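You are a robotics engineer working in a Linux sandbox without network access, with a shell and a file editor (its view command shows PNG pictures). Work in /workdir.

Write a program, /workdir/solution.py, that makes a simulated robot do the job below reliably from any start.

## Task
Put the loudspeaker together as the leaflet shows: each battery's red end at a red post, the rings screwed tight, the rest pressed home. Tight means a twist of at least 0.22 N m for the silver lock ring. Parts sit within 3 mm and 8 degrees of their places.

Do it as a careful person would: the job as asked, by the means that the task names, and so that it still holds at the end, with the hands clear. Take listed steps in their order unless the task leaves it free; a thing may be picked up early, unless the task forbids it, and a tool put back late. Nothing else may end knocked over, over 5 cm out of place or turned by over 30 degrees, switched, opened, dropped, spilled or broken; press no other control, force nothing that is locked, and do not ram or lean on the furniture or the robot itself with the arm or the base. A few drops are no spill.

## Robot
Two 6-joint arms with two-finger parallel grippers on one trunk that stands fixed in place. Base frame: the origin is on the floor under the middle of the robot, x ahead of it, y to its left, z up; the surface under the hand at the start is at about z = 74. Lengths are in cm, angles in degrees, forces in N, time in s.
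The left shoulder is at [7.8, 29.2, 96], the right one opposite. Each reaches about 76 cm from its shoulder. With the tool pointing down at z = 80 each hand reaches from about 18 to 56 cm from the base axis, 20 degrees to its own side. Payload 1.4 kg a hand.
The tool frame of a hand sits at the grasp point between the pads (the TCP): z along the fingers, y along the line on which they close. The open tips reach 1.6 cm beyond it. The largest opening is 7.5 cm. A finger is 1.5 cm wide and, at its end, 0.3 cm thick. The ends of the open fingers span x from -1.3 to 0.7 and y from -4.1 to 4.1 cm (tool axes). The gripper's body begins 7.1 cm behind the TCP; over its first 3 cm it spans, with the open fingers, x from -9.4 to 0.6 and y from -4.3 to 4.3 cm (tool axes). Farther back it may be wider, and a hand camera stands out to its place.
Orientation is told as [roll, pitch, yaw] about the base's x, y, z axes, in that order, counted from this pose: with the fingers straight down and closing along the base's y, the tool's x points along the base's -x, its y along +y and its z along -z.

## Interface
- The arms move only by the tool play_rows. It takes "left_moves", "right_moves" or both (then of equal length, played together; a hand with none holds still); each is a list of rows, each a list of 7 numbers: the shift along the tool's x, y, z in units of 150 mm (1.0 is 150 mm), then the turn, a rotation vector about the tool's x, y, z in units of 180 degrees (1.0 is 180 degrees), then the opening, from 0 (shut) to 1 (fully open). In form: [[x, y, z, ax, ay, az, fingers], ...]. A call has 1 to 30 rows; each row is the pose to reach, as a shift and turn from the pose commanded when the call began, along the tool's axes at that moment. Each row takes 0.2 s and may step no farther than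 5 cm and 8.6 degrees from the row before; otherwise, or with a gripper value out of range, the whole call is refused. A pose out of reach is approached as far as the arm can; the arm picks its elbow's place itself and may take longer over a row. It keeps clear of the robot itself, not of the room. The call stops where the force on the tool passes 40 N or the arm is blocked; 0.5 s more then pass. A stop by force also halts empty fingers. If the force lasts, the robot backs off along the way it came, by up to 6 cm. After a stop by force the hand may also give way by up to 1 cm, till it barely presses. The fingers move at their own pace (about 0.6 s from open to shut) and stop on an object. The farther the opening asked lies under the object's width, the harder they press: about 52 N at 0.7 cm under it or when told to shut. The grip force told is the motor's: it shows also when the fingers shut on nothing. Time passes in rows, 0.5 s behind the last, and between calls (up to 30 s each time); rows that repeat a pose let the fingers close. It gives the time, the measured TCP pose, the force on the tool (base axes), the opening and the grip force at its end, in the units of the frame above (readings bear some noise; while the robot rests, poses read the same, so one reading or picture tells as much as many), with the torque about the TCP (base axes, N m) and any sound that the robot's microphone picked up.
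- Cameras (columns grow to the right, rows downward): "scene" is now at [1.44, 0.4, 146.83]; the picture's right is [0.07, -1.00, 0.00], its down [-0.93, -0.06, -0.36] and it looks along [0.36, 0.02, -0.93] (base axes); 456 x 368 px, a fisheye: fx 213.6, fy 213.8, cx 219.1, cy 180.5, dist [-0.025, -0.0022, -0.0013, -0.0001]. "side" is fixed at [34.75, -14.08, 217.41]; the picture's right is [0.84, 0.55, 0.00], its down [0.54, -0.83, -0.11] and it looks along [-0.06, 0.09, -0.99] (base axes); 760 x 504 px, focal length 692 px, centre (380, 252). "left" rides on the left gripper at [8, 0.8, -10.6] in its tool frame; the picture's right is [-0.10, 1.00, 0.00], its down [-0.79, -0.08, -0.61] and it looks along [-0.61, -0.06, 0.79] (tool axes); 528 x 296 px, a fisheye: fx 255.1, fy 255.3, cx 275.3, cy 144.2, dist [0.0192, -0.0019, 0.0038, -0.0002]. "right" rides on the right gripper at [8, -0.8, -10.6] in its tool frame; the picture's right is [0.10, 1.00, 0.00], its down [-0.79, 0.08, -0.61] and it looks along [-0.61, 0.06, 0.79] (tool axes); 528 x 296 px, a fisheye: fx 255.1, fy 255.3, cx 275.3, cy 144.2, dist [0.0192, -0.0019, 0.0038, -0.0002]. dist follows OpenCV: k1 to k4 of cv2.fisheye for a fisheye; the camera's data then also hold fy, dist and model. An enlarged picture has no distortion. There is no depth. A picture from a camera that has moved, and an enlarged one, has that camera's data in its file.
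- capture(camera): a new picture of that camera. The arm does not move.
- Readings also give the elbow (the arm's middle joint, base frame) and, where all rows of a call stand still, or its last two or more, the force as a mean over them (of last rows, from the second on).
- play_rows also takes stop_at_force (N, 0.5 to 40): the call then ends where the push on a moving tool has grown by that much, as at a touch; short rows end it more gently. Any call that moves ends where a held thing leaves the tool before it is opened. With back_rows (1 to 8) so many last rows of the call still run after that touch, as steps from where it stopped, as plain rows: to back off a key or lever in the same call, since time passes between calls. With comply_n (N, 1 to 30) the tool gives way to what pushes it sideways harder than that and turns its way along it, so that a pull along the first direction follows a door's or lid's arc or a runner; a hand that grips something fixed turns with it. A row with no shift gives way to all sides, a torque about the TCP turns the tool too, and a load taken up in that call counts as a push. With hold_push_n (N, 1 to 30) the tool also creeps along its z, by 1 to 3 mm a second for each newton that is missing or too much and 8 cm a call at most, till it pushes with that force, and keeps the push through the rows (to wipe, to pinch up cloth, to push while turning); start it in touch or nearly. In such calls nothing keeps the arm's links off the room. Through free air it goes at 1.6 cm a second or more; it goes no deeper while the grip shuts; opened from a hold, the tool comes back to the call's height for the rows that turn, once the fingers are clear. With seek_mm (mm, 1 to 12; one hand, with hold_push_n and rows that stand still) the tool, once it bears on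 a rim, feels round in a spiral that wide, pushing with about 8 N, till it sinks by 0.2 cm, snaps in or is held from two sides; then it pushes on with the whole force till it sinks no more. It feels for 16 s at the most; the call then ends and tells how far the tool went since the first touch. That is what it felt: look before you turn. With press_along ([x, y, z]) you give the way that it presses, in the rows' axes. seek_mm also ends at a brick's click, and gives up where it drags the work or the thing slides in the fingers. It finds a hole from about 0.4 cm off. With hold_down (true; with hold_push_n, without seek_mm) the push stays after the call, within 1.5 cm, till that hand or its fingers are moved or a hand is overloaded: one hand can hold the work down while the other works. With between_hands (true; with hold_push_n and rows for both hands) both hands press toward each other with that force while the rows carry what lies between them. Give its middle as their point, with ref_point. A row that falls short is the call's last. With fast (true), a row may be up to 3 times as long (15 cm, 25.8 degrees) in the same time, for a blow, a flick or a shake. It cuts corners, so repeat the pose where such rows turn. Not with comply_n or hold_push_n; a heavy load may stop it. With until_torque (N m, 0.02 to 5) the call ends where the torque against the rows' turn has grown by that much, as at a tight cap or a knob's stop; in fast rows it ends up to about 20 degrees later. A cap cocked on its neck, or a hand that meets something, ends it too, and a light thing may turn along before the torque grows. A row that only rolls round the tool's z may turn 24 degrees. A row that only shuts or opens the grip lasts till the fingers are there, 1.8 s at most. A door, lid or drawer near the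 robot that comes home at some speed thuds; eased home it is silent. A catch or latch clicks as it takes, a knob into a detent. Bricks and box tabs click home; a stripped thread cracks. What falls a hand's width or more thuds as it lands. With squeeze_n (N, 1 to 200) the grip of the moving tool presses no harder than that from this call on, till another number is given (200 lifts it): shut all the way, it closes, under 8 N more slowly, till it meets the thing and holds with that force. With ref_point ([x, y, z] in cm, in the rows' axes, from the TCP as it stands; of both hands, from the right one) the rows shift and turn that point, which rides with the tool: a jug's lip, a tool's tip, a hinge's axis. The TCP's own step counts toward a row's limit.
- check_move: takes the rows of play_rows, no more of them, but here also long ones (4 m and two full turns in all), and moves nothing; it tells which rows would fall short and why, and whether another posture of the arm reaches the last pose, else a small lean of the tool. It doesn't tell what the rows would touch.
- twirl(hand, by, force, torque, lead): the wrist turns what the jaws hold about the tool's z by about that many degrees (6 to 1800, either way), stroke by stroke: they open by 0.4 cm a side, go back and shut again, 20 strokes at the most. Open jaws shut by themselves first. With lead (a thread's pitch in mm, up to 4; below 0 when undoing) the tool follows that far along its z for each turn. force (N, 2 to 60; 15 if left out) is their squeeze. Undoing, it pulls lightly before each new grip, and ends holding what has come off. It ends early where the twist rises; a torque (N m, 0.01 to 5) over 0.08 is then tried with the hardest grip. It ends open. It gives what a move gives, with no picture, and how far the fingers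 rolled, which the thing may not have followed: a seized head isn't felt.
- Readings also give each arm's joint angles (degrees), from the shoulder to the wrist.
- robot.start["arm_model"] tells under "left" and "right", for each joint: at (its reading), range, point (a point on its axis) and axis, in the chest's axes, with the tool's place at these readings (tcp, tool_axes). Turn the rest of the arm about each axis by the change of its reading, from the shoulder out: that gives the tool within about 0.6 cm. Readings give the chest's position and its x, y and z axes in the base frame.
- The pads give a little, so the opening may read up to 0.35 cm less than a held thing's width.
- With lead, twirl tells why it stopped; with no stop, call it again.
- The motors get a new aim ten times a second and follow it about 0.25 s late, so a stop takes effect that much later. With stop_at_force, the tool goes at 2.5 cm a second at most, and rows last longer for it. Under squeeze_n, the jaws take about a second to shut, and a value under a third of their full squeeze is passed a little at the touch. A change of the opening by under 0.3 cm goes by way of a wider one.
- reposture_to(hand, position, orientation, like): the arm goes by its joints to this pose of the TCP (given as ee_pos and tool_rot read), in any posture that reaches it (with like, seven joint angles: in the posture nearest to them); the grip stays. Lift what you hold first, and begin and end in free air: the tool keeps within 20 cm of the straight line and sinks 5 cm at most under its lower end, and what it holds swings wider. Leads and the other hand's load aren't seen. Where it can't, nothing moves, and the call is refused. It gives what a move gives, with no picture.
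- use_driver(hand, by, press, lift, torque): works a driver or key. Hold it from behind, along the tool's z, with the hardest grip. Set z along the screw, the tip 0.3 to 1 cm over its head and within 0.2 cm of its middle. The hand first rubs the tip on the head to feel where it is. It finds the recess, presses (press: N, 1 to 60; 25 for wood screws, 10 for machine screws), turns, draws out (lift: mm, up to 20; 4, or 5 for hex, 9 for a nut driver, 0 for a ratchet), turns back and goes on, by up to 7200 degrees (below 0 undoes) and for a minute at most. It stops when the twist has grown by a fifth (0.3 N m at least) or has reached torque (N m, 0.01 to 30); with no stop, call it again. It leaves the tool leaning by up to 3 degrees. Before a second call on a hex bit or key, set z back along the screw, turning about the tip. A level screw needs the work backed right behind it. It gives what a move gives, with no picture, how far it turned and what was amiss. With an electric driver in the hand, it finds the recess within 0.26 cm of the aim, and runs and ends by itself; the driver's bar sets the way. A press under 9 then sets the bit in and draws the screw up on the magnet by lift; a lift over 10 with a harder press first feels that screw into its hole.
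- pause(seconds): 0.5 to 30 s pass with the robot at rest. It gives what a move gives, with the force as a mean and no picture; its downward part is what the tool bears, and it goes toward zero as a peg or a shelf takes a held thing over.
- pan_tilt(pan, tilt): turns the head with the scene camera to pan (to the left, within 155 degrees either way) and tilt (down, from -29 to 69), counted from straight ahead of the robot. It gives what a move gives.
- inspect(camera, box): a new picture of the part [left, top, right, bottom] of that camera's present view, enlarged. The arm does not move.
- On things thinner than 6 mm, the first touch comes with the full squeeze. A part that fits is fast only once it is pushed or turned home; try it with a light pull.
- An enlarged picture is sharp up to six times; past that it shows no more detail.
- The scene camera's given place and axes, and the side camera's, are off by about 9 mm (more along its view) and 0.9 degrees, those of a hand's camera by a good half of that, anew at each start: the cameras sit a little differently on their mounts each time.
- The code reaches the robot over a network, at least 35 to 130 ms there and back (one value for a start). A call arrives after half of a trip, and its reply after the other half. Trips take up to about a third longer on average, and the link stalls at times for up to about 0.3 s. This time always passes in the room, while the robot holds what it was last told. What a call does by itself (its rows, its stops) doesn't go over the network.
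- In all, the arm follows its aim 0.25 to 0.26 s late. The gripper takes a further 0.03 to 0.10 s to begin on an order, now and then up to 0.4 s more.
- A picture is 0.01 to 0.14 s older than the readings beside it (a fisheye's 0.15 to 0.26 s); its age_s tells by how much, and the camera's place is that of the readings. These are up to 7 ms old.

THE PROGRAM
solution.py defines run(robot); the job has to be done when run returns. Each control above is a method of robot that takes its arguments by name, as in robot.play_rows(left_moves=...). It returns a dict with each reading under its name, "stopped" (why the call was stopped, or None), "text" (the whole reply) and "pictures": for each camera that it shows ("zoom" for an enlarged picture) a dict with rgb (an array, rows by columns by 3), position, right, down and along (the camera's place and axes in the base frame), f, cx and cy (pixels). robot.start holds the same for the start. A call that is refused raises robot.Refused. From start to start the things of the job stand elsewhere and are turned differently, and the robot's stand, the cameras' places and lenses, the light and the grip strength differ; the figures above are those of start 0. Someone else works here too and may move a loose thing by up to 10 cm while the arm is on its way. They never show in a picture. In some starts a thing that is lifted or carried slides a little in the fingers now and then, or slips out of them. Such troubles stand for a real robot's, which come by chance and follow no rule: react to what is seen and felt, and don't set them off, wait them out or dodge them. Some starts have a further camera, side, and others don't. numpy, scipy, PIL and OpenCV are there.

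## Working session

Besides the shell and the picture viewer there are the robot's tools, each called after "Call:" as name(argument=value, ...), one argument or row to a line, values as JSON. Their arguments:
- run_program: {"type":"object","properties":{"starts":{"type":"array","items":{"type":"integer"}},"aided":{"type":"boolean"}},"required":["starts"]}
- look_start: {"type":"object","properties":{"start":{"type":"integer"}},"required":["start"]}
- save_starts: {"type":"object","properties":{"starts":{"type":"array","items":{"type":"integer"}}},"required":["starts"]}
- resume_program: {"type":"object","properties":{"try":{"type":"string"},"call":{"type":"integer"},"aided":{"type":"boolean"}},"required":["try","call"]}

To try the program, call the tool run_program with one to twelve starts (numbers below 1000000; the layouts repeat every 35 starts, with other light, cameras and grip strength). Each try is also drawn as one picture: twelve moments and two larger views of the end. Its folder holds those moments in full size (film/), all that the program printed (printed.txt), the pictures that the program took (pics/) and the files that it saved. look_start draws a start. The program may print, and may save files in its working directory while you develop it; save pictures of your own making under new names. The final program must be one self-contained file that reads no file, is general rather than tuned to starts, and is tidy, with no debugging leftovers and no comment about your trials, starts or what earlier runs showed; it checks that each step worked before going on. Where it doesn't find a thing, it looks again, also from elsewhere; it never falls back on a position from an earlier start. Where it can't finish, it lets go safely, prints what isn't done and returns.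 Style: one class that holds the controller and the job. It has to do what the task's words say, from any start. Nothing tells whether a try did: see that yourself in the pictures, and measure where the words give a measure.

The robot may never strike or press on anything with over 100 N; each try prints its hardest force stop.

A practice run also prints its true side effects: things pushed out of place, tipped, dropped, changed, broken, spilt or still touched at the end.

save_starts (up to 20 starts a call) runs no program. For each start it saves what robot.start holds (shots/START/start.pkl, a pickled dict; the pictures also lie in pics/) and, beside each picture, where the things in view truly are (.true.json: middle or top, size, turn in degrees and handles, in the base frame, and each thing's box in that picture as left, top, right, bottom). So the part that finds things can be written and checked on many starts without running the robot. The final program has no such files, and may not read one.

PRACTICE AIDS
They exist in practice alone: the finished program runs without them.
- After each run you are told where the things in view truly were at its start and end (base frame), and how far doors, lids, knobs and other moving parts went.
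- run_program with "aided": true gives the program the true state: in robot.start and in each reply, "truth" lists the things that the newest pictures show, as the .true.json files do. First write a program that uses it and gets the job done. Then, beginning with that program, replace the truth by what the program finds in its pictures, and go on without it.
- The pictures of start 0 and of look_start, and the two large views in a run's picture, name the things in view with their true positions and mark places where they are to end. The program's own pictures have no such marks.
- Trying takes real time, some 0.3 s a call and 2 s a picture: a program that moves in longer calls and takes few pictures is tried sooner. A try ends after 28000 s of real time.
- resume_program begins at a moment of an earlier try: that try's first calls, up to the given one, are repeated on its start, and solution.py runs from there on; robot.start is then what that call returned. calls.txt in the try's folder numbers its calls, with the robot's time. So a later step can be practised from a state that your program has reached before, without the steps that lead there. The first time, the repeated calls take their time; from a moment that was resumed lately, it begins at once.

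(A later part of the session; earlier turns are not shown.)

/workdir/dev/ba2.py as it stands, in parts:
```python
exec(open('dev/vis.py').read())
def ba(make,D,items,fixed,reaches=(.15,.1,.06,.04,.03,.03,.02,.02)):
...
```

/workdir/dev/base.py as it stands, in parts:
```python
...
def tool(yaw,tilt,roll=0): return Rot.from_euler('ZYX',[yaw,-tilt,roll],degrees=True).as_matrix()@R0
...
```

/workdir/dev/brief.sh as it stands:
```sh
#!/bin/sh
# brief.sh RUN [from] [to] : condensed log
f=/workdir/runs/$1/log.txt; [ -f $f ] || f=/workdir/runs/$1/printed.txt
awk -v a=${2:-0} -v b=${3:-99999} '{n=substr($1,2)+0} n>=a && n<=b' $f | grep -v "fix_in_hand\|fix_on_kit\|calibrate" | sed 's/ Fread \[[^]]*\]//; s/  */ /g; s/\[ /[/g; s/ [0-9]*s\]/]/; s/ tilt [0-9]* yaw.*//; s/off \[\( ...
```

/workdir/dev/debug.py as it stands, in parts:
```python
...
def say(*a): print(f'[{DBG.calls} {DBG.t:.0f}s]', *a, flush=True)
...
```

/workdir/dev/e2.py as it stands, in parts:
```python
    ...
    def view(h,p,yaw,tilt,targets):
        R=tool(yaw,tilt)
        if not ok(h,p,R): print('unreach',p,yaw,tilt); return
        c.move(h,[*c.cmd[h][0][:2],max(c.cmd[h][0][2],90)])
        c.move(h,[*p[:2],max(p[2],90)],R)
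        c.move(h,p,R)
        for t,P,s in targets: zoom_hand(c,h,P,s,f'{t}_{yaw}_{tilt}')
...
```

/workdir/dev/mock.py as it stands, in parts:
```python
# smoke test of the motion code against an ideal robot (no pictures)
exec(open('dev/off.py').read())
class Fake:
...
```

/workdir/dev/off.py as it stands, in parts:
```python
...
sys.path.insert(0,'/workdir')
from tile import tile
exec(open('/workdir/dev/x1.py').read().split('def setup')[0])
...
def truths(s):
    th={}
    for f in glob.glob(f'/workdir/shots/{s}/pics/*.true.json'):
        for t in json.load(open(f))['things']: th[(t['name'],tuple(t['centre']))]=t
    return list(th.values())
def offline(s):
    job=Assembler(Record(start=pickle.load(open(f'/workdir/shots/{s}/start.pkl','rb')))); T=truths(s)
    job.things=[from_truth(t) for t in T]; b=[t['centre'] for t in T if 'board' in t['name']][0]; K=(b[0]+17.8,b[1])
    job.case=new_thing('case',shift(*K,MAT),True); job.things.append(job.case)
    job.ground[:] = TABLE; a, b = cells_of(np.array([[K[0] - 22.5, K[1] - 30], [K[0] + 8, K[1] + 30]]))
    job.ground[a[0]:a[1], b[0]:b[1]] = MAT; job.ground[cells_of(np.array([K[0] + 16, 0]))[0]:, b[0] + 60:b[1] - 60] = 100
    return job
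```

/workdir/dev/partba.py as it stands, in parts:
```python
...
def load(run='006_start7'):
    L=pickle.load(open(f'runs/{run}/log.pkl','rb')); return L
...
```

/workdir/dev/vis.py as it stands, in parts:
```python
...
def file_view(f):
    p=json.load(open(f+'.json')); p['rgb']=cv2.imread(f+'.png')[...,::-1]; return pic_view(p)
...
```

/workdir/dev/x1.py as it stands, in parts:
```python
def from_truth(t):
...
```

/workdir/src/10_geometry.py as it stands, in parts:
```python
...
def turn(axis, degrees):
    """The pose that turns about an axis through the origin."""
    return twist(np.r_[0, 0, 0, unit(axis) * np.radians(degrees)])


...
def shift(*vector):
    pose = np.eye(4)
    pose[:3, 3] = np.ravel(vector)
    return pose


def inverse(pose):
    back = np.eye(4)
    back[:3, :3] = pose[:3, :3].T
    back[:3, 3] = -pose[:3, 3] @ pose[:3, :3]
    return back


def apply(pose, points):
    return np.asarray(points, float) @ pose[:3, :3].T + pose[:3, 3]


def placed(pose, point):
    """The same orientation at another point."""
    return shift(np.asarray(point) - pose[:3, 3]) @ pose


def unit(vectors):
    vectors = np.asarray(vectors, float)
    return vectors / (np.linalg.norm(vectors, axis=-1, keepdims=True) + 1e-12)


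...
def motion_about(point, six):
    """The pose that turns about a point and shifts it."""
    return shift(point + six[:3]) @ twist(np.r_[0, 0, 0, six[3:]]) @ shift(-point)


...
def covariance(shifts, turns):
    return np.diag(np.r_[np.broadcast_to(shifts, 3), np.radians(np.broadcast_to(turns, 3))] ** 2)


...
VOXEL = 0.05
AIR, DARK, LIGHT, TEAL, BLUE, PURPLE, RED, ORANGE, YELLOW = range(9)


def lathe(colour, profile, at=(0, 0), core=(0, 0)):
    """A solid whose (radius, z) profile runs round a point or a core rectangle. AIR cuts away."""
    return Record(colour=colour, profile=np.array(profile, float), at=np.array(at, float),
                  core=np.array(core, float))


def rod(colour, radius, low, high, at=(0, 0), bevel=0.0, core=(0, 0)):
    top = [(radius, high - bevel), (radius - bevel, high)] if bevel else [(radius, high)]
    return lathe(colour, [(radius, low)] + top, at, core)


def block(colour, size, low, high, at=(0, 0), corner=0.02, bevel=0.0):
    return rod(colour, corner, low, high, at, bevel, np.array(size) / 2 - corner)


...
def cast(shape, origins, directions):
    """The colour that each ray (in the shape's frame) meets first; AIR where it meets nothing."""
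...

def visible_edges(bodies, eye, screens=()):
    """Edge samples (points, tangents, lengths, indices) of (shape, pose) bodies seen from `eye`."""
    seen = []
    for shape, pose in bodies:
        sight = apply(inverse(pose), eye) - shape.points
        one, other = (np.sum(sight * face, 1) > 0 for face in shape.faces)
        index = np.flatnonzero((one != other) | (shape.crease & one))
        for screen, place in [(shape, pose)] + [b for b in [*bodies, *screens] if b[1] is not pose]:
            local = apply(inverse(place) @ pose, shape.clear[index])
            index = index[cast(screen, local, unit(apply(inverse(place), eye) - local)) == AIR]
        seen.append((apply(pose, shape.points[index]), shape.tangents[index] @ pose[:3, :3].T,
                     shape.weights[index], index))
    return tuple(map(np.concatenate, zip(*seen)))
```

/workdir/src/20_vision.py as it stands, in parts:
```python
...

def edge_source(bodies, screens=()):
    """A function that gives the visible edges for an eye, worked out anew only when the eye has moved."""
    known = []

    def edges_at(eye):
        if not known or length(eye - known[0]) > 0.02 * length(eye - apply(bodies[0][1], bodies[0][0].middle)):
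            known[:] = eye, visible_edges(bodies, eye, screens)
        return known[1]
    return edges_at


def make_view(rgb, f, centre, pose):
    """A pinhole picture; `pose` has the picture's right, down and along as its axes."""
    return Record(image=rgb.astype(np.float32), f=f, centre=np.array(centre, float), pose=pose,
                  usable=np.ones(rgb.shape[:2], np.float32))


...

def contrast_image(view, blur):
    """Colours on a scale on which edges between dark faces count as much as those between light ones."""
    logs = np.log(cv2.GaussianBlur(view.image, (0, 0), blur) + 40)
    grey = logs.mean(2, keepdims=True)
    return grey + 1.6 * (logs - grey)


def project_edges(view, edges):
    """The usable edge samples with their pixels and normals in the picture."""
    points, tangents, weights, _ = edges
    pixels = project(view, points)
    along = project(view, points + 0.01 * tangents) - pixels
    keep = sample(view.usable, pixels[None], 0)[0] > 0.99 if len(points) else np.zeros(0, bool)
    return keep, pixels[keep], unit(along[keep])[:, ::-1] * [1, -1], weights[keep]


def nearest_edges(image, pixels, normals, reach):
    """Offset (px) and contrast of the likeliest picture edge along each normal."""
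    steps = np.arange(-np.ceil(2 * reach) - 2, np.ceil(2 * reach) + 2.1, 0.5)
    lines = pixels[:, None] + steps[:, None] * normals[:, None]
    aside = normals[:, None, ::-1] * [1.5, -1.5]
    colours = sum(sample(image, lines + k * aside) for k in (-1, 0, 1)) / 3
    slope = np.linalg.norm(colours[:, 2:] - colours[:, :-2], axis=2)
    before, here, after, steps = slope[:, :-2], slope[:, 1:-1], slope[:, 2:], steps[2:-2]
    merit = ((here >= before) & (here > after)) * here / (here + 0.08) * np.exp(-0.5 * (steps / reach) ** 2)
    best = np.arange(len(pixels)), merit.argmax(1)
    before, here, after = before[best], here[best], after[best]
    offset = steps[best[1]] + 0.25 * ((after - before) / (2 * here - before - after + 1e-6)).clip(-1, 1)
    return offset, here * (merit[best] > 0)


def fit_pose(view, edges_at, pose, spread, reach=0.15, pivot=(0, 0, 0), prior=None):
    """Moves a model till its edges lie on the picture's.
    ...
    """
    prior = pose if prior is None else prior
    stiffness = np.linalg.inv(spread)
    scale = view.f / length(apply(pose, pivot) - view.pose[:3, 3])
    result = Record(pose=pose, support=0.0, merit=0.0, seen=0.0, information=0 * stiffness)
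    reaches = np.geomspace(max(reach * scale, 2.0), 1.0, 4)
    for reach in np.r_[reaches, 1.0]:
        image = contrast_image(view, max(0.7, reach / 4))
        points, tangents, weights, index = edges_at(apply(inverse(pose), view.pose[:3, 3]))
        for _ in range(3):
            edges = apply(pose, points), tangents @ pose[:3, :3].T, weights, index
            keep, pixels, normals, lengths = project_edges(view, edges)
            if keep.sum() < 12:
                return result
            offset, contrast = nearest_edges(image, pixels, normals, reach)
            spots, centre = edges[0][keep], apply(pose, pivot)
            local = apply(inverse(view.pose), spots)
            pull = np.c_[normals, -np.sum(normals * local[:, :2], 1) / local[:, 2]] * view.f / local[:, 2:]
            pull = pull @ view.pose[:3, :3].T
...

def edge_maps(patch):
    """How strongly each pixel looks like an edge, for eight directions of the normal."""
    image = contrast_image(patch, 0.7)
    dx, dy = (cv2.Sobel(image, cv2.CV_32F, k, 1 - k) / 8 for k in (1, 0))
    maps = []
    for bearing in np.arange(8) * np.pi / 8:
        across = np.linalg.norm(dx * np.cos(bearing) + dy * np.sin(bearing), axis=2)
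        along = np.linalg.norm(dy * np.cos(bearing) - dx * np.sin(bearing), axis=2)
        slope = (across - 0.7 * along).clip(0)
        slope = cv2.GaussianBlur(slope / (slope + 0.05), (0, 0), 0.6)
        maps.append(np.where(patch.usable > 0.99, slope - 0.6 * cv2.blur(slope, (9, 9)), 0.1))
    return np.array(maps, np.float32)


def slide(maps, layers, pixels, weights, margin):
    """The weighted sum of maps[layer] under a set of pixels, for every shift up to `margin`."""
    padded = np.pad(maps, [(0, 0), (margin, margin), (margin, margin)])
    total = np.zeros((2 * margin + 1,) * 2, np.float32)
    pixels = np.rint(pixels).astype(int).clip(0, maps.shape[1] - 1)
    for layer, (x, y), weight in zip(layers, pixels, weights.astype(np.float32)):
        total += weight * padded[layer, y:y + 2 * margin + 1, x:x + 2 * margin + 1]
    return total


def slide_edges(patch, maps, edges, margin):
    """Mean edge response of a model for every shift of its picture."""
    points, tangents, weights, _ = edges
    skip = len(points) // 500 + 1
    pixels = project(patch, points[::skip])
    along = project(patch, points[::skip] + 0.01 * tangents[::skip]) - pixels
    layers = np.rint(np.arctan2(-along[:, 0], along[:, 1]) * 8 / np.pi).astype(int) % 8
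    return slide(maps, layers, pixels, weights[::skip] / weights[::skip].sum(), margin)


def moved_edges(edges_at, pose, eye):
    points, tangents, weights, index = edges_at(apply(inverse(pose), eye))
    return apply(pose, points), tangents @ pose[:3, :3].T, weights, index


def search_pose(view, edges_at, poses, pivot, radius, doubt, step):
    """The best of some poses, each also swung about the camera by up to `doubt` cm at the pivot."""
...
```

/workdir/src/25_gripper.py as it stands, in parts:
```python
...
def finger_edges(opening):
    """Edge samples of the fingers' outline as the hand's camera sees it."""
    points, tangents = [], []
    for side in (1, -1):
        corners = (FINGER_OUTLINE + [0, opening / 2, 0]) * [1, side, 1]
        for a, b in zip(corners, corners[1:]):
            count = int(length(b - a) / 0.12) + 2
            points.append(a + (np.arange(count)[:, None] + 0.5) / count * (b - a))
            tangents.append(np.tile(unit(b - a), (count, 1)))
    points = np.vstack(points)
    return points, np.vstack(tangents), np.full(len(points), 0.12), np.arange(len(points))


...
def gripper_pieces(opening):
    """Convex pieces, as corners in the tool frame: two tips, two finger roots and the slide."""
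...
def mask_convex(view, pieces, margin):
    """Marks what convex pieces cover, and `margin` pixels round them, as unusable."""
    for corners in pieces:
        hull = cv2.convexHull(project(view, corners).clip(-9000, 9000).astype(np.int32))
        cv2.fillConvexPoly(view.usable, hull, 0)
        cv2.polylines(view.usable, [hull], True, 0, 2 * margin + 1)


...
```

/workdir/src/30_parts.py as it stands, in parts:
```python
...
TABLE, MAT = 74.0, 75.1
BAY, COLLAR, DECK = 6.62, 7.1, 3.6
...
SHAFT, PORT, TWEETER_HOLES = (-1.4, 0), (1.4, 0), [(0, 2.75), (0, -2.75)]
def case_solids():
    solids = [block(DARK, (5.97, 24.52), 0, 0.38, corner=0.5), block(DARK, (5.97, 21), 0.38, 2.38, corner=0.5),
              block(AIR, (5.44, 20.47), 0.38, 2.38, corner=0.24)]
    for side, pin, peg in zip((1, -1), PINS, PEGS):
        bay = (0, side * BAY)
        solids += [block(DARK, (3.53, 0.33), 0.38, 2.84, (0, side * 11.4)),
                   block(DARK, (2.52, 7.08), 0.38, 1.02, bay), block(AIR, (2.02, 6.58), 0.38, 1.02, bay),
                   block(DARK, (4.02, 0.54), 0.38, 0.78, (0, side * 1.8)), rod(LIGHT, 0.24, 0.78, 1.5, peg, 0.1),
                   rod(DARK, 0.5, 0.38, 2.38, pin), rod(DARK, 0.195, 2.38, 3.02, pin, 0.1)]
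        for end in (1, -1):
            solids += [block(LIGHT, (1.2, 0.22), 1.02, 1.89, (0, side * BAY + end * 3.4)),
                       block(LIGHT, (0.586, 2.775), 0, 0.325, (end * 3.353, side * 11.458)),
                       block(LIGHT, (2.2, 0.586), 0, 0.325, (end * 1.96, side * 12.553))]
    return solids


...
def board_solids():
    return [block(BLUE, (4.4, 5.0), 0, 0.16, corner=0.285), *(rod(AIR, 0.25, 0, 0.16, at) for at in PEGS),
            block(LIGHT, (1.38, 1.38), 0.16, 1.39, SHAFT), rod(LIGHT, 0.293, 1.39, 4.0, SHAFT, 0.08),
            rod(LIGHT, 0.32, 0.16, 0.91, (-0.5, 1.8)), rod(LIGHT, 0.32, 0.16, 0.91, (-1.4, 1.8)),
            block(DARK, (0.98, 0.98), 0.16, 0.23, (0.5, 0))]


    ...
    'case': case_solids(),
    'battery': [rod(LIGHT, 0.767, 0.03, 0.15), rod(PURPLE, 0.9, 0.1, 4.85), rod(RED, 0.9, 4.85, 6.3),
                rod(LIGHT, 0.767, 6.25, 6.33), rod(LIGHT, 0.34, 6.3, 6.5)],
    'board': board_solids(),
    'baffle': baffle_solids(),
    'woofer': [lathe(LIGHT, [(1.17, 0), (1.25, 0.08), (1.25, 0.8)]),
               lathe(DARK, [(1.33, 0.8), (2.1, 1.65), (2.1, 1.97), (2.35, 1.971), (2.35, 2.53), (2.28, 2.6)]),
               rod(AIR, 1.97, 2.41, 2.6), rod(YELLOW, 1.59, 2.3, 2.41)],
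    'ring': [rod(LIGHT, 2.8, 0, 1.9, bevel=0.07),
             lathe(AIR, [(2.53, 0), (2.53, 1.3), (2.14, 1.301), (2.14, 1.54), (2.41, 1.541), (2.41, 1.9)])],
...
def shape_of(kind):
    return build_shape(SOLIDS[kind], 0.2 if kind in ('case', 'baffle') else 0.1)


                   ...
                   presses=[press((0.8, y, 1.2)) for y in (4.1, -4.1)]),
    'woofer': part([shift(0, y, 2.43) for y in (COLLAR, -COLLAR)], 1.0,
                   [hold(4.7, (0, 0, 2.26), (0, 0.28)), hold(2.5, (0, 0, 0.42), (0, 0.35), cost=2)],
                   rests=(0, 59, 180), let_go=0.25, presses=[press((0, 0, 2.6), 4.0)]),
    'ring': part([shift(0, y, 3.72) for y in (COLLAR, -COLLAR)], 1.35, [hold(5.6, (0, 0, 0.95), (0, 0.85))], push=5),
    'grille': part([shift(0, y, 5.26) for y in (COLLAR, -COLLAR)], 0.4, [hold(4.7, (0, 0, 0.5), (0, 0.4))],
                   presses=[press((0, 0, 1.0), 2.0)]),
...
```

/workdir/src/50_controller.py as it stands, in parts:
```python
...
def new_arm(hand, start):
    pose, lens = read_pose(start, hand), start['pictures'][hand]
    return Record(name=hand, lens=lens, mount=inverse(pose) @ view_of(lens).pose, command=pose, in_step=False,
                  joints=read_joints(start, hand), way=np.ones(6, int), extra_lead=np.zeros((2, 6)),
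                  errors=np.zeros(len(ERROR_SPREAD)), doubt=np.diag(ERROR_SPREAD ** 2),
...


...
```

View /workdir/v.png

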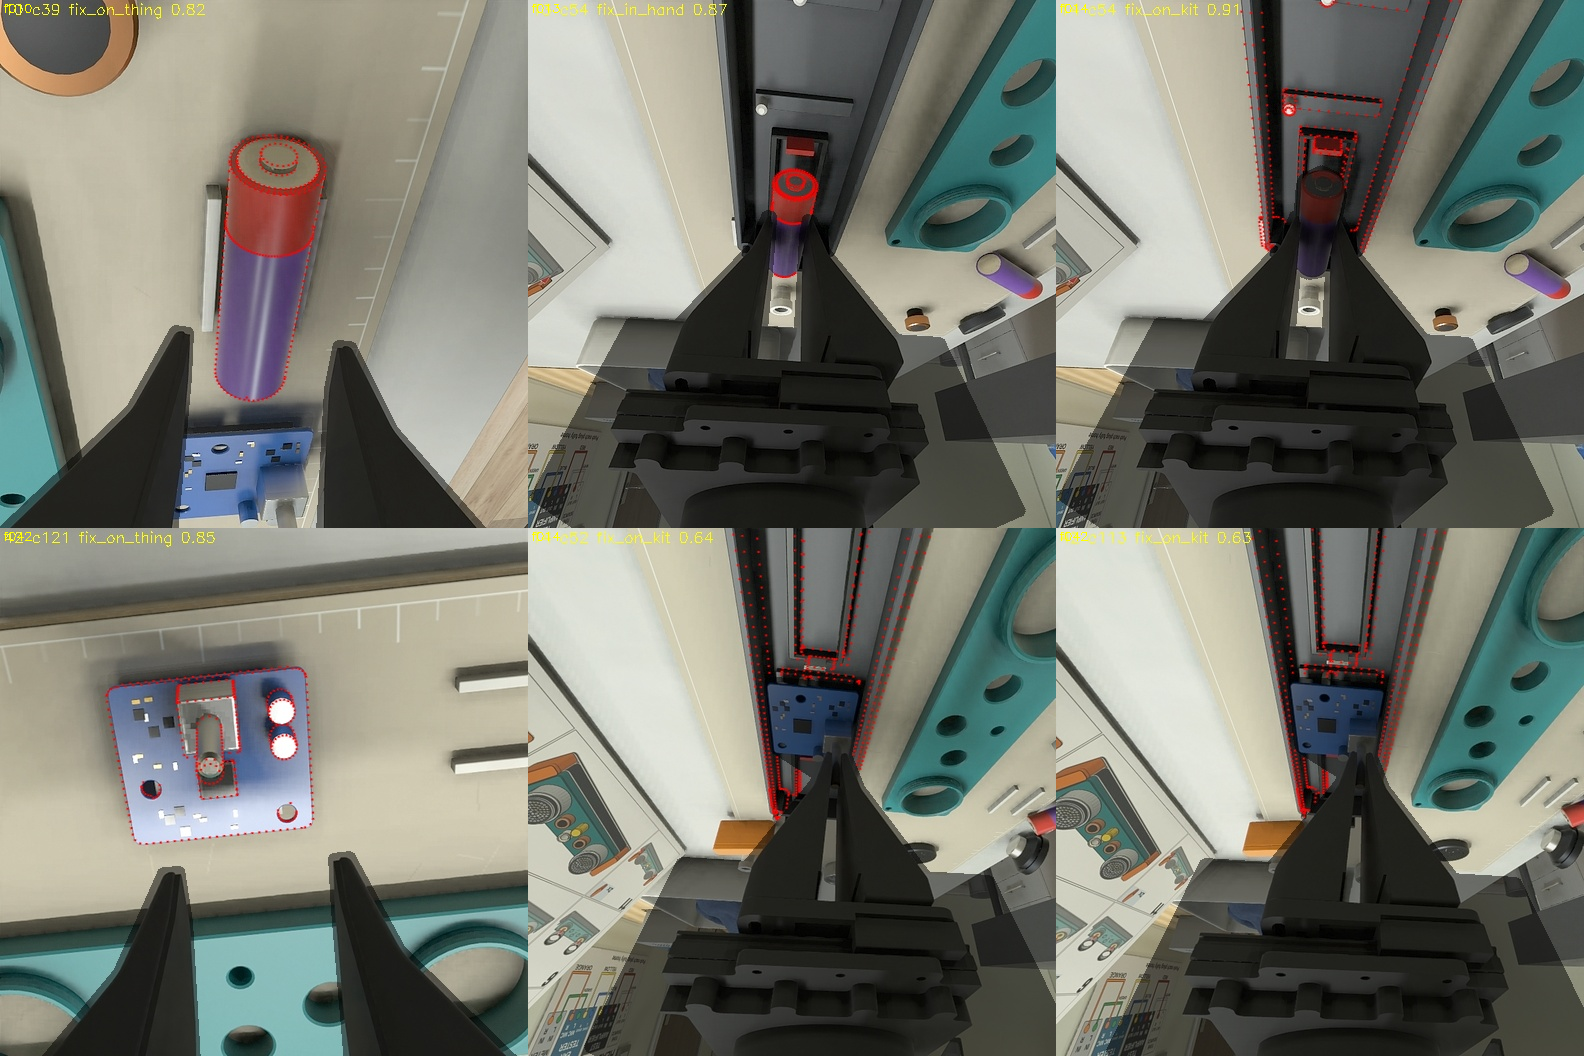

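```bash
cd /workdir
cat > dev/sub.py <<'EOF'
def sub(f,a,b,n=1):
    f='/workdir/'+f; s=open(f).read(); assert a in s,(f,a); open(f,'w').write(s.replace(a,b,n))
def between(f,a,b,new):
    f='/workdir/'+f; s=open(f).read(); i=s.index(a); j=s.index(b,i) if b else len(s); open(f,'w').write(s[:i]+new+s[j:])
EOF
cp -r src /tmp/src_old; python3 - <<'EOF'
exec(open('/workdir/dev/sub.py').read())
f='src/10_geometry.py'
sub(f,"AIR, DARK, LIGHT, TEAL, BLUE, PURPLE, RED, ORANGE, YELLOW = range(9)\n","""AIR, DARK, LIGHT, TEAL, BLUE, PURPLE, RED, ORANGE, YELLOW, METAL, GROUND = range(11)
PALETTE = np.array([(np.nan,) * 3, (55, 55, 55), (190, 190, 185), (25, 110, 110), (40, 65, 130), (100, 55, 150),
                    (185, 40, 35), (190, 100, 35), (215, 180, 50), (np.nan,) * 3, (175, 168, 150)], np.float32)
""")
between(f,"def visible_edges",None,'''def contrast_scale(rgb):
    """Colours on a scale on which edges between dark faces count as much as those between light ones."""
    logs = np.log(rgb + 40)
    grey = logs.mean(-1, keepdims=True)
    return grey + 1.6 * (logs - grey)


def colours_behind(bodies, points, eye, backdrop):
    """The colour seen at each point, taking the bodies in their order."""
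    found = np.full(len(points), AIR, np.uint8)
    for shape, pose in bodies:
        rays = np.flatnonzero(found == AIR)
        local = apply(inverse(pose), points[rays])
        directions = unit(local - apply(inverse(pose), eye))
        found[rays] = cast(shape, local - 0.3 * directions, directions)
    return np.where(found == AIR, backdrop, found)


def visible_edges(bodies, eye, screens=(), backdrop=GROUND):
    """Edge samples of (shape, pose) bodies seen from `eye`, with the change of colour across each."""
    seen = []
    for shape, pose in bodies:
        sight = apply(inverse(pose), eye) - shape.points
        one, other = (np.sum(sight * face, 1) > 0 for face in shape.faces)
        index = np.flatnonzero((one != other) | (shape.crease & one))
        all_bodies = [(shape, pose)] + [body for body in [*bodies[::-1], *screens] if body[1] is not pose]
        for screen, place in all_bodies:
            local = apply(inverse(place) @ pose, shape.clear[index])
            index = index[cast(screen, local, unit(apply(inverse(place), eye) - local)) == AIR]
        points, tangents = apply(pose, shape.points[index]), shape.tangents[index] @ pose[:3, :3].T
        across = 0.08 * unit(np.cross(tangents, points - eye))
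        after, before = (contrast_scale(PALETTE[colours_behind(all_bodies, points + side * across, eye, backdrop)])
                         for side in (1, -1))
        change = np.nan_to_num(after - before)
        change = unit(change) * (np.linalg.norm(change, axis=1, keepdims=True) > 0.5)
        seen.append((points, tangents, shape.weights[index], change.astype(np.float32)))
    return tuple(map(np.concatenate, zip(*seen)))
''')
f='src/20_vision.py'
sub(f,"def edge_source(bodies, screens=()):","def edge_source(bodies, screens=(), backdrop=GROUND):")
sub(f,"visible_edges(bodies, eye, screens)","visible_edges(bodies, eye, screens, backdrop)")
between(f,"def contrast_image","def project_edges",'''def contrast_image(view, blur):
    """The picture blurred and on the contrast scale, worked out once for each blur."""
    blur = round(blur * 4) / 4
    if blur not in view.blurred:
        view.blurred[blur] = contrast_scale(cv2.GaussianBlur(view.image, (0, 0), blur))
    return view.blurred[blur]


''')
sub(f,"usable=np.ones(rgb.shape[:2], np.float32))","usable=np.ones(rgb.shape[:2], np.float32), blurred={})")
sub(f,"def nearest_edges(image, pixels, normals, reach):","def nearest_edges(image, pixels, normals, changes, reach):")
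sub(f,"    slope = np.linalg.norm(colours[:, 2:] - colours[:, :-2], axis=2)\n","""    change = colours[:, 2:] - colours[:, :-2]
    slope = np.sqrt(np.einsum('nkc,nkc->nk', change, change)) + 1e-6
    likeness = np.einsum('nkc,nc->nk', change, changes) / slope + ~changes.any(1, keepdims=True)
    slope *= (0.5 + 2.5 * likeness).clip(0.01, 1)
""")
sub(f,"points, tangents, weights, index = edges_at(apply(inverse(pose), view.pose[:3, 3]))","points, tangents, weights, changes = edges_at(apply(inverse(pose), view.pose[:3, 3]))")
sub(f,"edges = apply(pose, points), tangents @ pose[:3, :3].T, weights, index","edges = apply(pose, points), tangents @ pose[:3, :3].T, weights, changes")
sub(f,"nearest_edges(image, pixels, normals, reach)\n","nearest_edges(image, pixels, normals, changes[keep], reach)\n")
sub(f,"""    points, tangents, weights, index = edges_at(apply(inverse(pose), eye))
    return apply(pose, points), tangents @ pose[:3, :3].T, weights, index""","""    points, tangents, weights, changes = edges_at(apply(inverse(pose), eye))
    return apply(pose, points), tangents @ pose[:3, :3].T, weights, changes""")
between(f,"def edge_maps","def slide(",'''def edge_maps(patch):
    """How strongly each pixel looks like an edge: for eight lines of the normal, then for 16 ways to the light."""
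    image = contrast_image(patch, 0.7)
    dx, dy = (cv2.Sobel(image, cv2.CV_32F, k, 1 - k) / 8 for k in (1, 0))
    maps = np.empty((3, 8) + image.shape[:2], np.float32)
    for k, bearing in enumerate(np.arange(8, dtype=np.float32) * np.pi / 8):
        across = dx * np.cos(bearing) + dy * np.sin(bearing)
        along = np.linalg.norm(dy * np.cos(bearing) - dx * np.sin(bearing), axis=2)
        rise = across.sum(2) / np.sqrt(np.float32(3))
        for kind, (slope, half) in enumerate([(np.linalg.norm(across, axis=2), 0.05), (rise, 0.12), (-rise, 0.12)]):
            slope = (slope - 0.7 * along).clip(0)
            slope = cv2.GaussianBlur(slope / (slope + half), (0, 0), 0.6)
            maps[kind, k] = np.where(patch.usable > 0.99, slope - 0.6 * cv2.blur(slope, (9, 9)), 0.05) * (1 + (kind > 0))
    return maps.reshape(24, *image.shape[:2])


''')
sub(f,"""    points, tangents, weights, _ = edges
    skip""","""    points, tangents, weights, changes = edges
    skip""")
sub(f,"    layers = np.rint(np.arctan2(-along[:, 0], along[:, 1]) * 8 / np.pi).astype(int) % 8\n","""    bearing, rise = np.rint(np.arctan2(-along[:, 0], along[:, 1]) * 8 / np.pi).astype(int), changes[::skip].sum(1)
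    layers = np.where(np.abs(rise) > 1.2, 8 + (bearing + 8 * (rise < 0)) % 16, bearing % 8)
""")
sub('src/25_gripper.py',"np.arange(len(points))","np.zeros((len(points), 3), np.float32)")
f='src/30_parts.py'
sub(f,"block(LIGHT, (1.2, 0.22)","block(METAL, (1.2, 0.22)")
sub(f,"block(LIGHT, (1.38, 1.38), 0.16, 1.39, SHAFT), rod(LIGHT, 0.293","block(METAL, (1.38, 1.38), 0.16, 1.39, SHAFT), rod(METAL, 0.293")
sub(f,"rod(LIGHT, 0.32, 0.16, 0.91, (-0.5, 1.8)), rod(LIGHT, 0.32,","rod(METAL, 0.32, 0.16, 0.91, (-0.5, 1.8)), rod(METAL, 0.32,")
sub(f,"rod(LIGHT, 0.767, 0.03","rod(METAL, 0.767, 0.03"); sub(f,"rod(LIGHT, 0.767, 6.25, 6.33), rod(LIGHT, 0.34","rod(METAL, 0.767, 6.25, 6.33), rod(METAL, 0.34")
sub(f,"'woofer': [lathe(LIGHT","'woofer': [lathe(METAL"); sub(f,"'ring': [rod(LIGHT","'ring': [rod(METAL")
sub(f,"shift(0, y, 2.43)","shift(0, y, 2.5)"); sub(f,"shift(0, y, 3.72) for y in (COLLAR, -COLLAR)], 1.35","shift(0, y, 3.8) for y in (COLLAR, -COLLAR)], 1.3"); sub(f,"shift(0, y, 5.26)","shift(0, y, 5.33)")
EOF
cat > dev/kitset.py <<'EOF'
# pseudo ground truth for hand pictures of the empty case
exec(open('dev/off.py').read()); exec(open('dev/vis.py').read().split('from tile import tile')[1])
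import re
K={11:(57.2,.2),19:(57.2,5.2),7:(42.2,.2),10:(52.2,.2),15:(47.2,-4.8),18:(57.2,-4.8),13:(62.2,10.2),5:(47.2,-4.8),4:(57.2,.2),6:(47.2,.2)}
out=[]; rng=np.random.default_rng(0)
for s in eval(sys.argv[1]):
    files=sorted(glob.glob(f'runs/015_start{s}/pics/*zoom.png'))[6:]; log=open(f'runs/015_start{s}/printed.txt').read()
    mounts=[np.array(m.split(),float) for m in re.findall(r'calibrate_mount.*?(?:left|right) \[(.*?)\]',log)]
    st=pickle.load(open(f'shots/{s}/start.pkl','rb')); case=shift(*K[s],MAT); b=[t for t in truths(s) if 'baffle' in t['name']][0]
    for k in [1,2,3,5,6,7]+{6:[10,11,12,13,14],7:[10,11,12]}.get(s,[]):
        h='left' if k<4 else 'right'; arm=new_arm(h,st); v=file_view(files[k][:-4]); tool=v.pose@inverse(arm.mount)
        v.pose=placed(arm.mount,mounts[h=='right']); mask_convex(v,gripper_pieces(4 if k<8 else 1),4); v.pose=tool@v.pose; prior=v.pose
        if k>8:
            im=v.image; m=((im[...,2]>im[...,1]*1.3+5)|(im[...,0]>im[...,1]*2.5+10)).astype('u1'); v.usable[cv2.dilate(cv2.erode(m,np.ones((7,7))),np.ones((21,21)))>0]=0
        ea=edge_source([(shape_of('case'),np.eye(4))],[(shape_of('baffle'),inverse(case)@from_truth(b).pose)]); eye=v.pose[:3,3]; p=case[:3,3]
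        sp=covariance(1.5,4)
        g=[shift(p+unit(eye-p)*d)@turn(eye-p,a)@shift(-p)@case for a in(0,-3,3,-6,6) for d in(0,-1,1,-2,2)]
        best=max((fit_pose(v,ea,x,sp,.4,(0,0,0),case) for x in search_pose(v,ea,g,(0,0,0),13,5,.15)[:4]),key=lambda f:f.support); first=best.support
        for n in range(12):
            f=fit_pose(v,ea,motion_about(p,rng.normal(size=6)*np.r_[[.25]*3,[.025]*3])@best.pose,sp,.3,(0,0,0),case)
            if f.support>best.support: best=f
        print(s,k,round(first,2),round(best.support,2),round(best.seen),flush=True); v.blurred={}
        out.append(dict(s=s,k=k,image=v.image.astype('u1'),usable=v.usable>.5,f=v.f,centre=v.centre,cam=prior,case=case,true=best.pose,support=best.support,baffle=inverse(case)@from_truth(b).pose))
pickle.dump(out,open(sys.argv[2],'wb'))
EOF
(time python3 dev/kitset.py '[7,19,10,15,18]' /tmp/k1.pkl) > /tmp/a.txt 2>&1 & python3 dev/kitset.py '[6,11,13,5,4]' /tmp/k2.pkl > /tmp/b.txt 2>&1; wait; cat /tmp/a.txt /tmp/b.txt | tr '\n' '|'
```

```text
7 1 0.74 0.86 236|7 2 0.83 0.83 387|7 3 0.78 0.79 369|7 5 0.82 0.82 282|7 6 0.82 0.82 367|7 7 0.76 0.76 370|7 10 0.88 0.88 132|7 11 0.9 0.9 128|7 12 0.9 0.9 131|19 1 0.83 0.83 295|19 2 0.87 0.87 361|19 3 0.81 0.81 378|19 5 0.82 0.82 273|19 6 0.81 0.82 362|19 7 0.8 0.8 369|10 1 0.8 0.8 292|10 2 0.8 0.8 363|10 3 0.77 0.78 385|10 5 0.81 0.81 310|10 6 0.83 0.83 365|10 7 0.8 0.8 359|15 1 0.83 0.83 328|15 2 0.85 0.85 366|15 3 0.82 0.82 383|15 5 0.84 0.84 267|15 6 0.85 0.85 366|15 7 0.83 0.83 367|18 1 0.81 0.81 250|18 2 0.82 0.82 358|18 3 0.8 0.8 364|18 5 0.85 0.85 249|18 6 0.86 0.86 362|18 7 0.83 0.83 356||real	2m19.437s|user	2m15.657s|sys	0m1.682s|6 1 0.82 0.82 276|6 2 0.82 0.82 363|6 3 0.78 0.78 364|6 5 0.81 0.81 301|6 6 0.84 0.84 361|6 7 0.78 0.78 369|6 10 0.79 0.81 146|6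 11 0.78 0.78 144|6 12 0.77 0.81 143|6 13 0.71 0.81 137|6 14 0.81 0.81 139|11 1 0.82 0.82 264|11 2 0.8 0.8 364|11 3 0.8 0.8 378|11 5 0.85 0.85 251|11 6 0.83 0.83 361|11 7 0.82 0.82 385|13 1 0.83 0.83 204|13 2 0.85 0.85 363|13 3 0.81 0.81 355|13 5 0.77 0.77 226|13 6 0.78 0.78 374|13 7 0.77 0.78 371|5 1 0.83 0.83 217|5 2 0.85 0.85 361|5 3 0.83 0.83 359|5 5 0.84 0.84 255|5 6 0.84 0.84 365|5 7 0.82 0.82 366|4 1 0.79 0.79 306|4 2 0.79 0.79 365|4 3 0.77 0.77 376|4 5 0.79 0.79 351|4 6 0.81 0.82 369|4 7 0.77 0.77 383|
```

```bash
cd /workdir && ls && wc -l src/*.py dev/*.py && cat mk.sh
```

```text
__pycache__
dev
dumptruth.py
kin0.py
mk.sh
pics
runs
shots
solution.py
src
start0
tile.py
v.png
v2.png
   261 src/10_geometry.py
   199 src/20_vision.py
    83 src/25_gripper.py
   140 src/28_arm.py
   118 src/30_parts.py
   137 src/35_planning.py
   339 src/50_controller.py
   192 src/60_handling.py
    37 dev/armfit.py
    23 dev/ba2.py
    68 dev/base.py
     4 dev/cfg.py
    68 dev/debug.py
    21 dev/e1.py
    40 dev/e2.py
    33 dev/e3.py
    28 dev/e4.py
    19 dev/e5.py
    15 dev/e6.py
    18 dev/e7.py
    44 dev/fingerba.py
    60 dev/kitba.py
    24 dev/kitset.py
    35 dev/lagfit.py
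     9 dev/lagfit2.py
    27 dev/mock.py
    49 dev/models.py
    21 dev/off.py
    47 dev/partba.py
    11 dev/plot.py
    10 dev/showlog.py
     4 dev/sub.py
    15 dev/t.py
    20 dev/t2.py
    14 dev/t3.py
    16 dev/t4.py
    15 dev/t5.py
    26 dev/vis.py
    91 dev/x1.py
  2381 total
#!/bin/sh
# mk.sh [dev files...] : builds solution.py from src plus dev files
cd /workdir && cat src/*.py "$@" > solution.py && python3 -m py_compile solution.py
```

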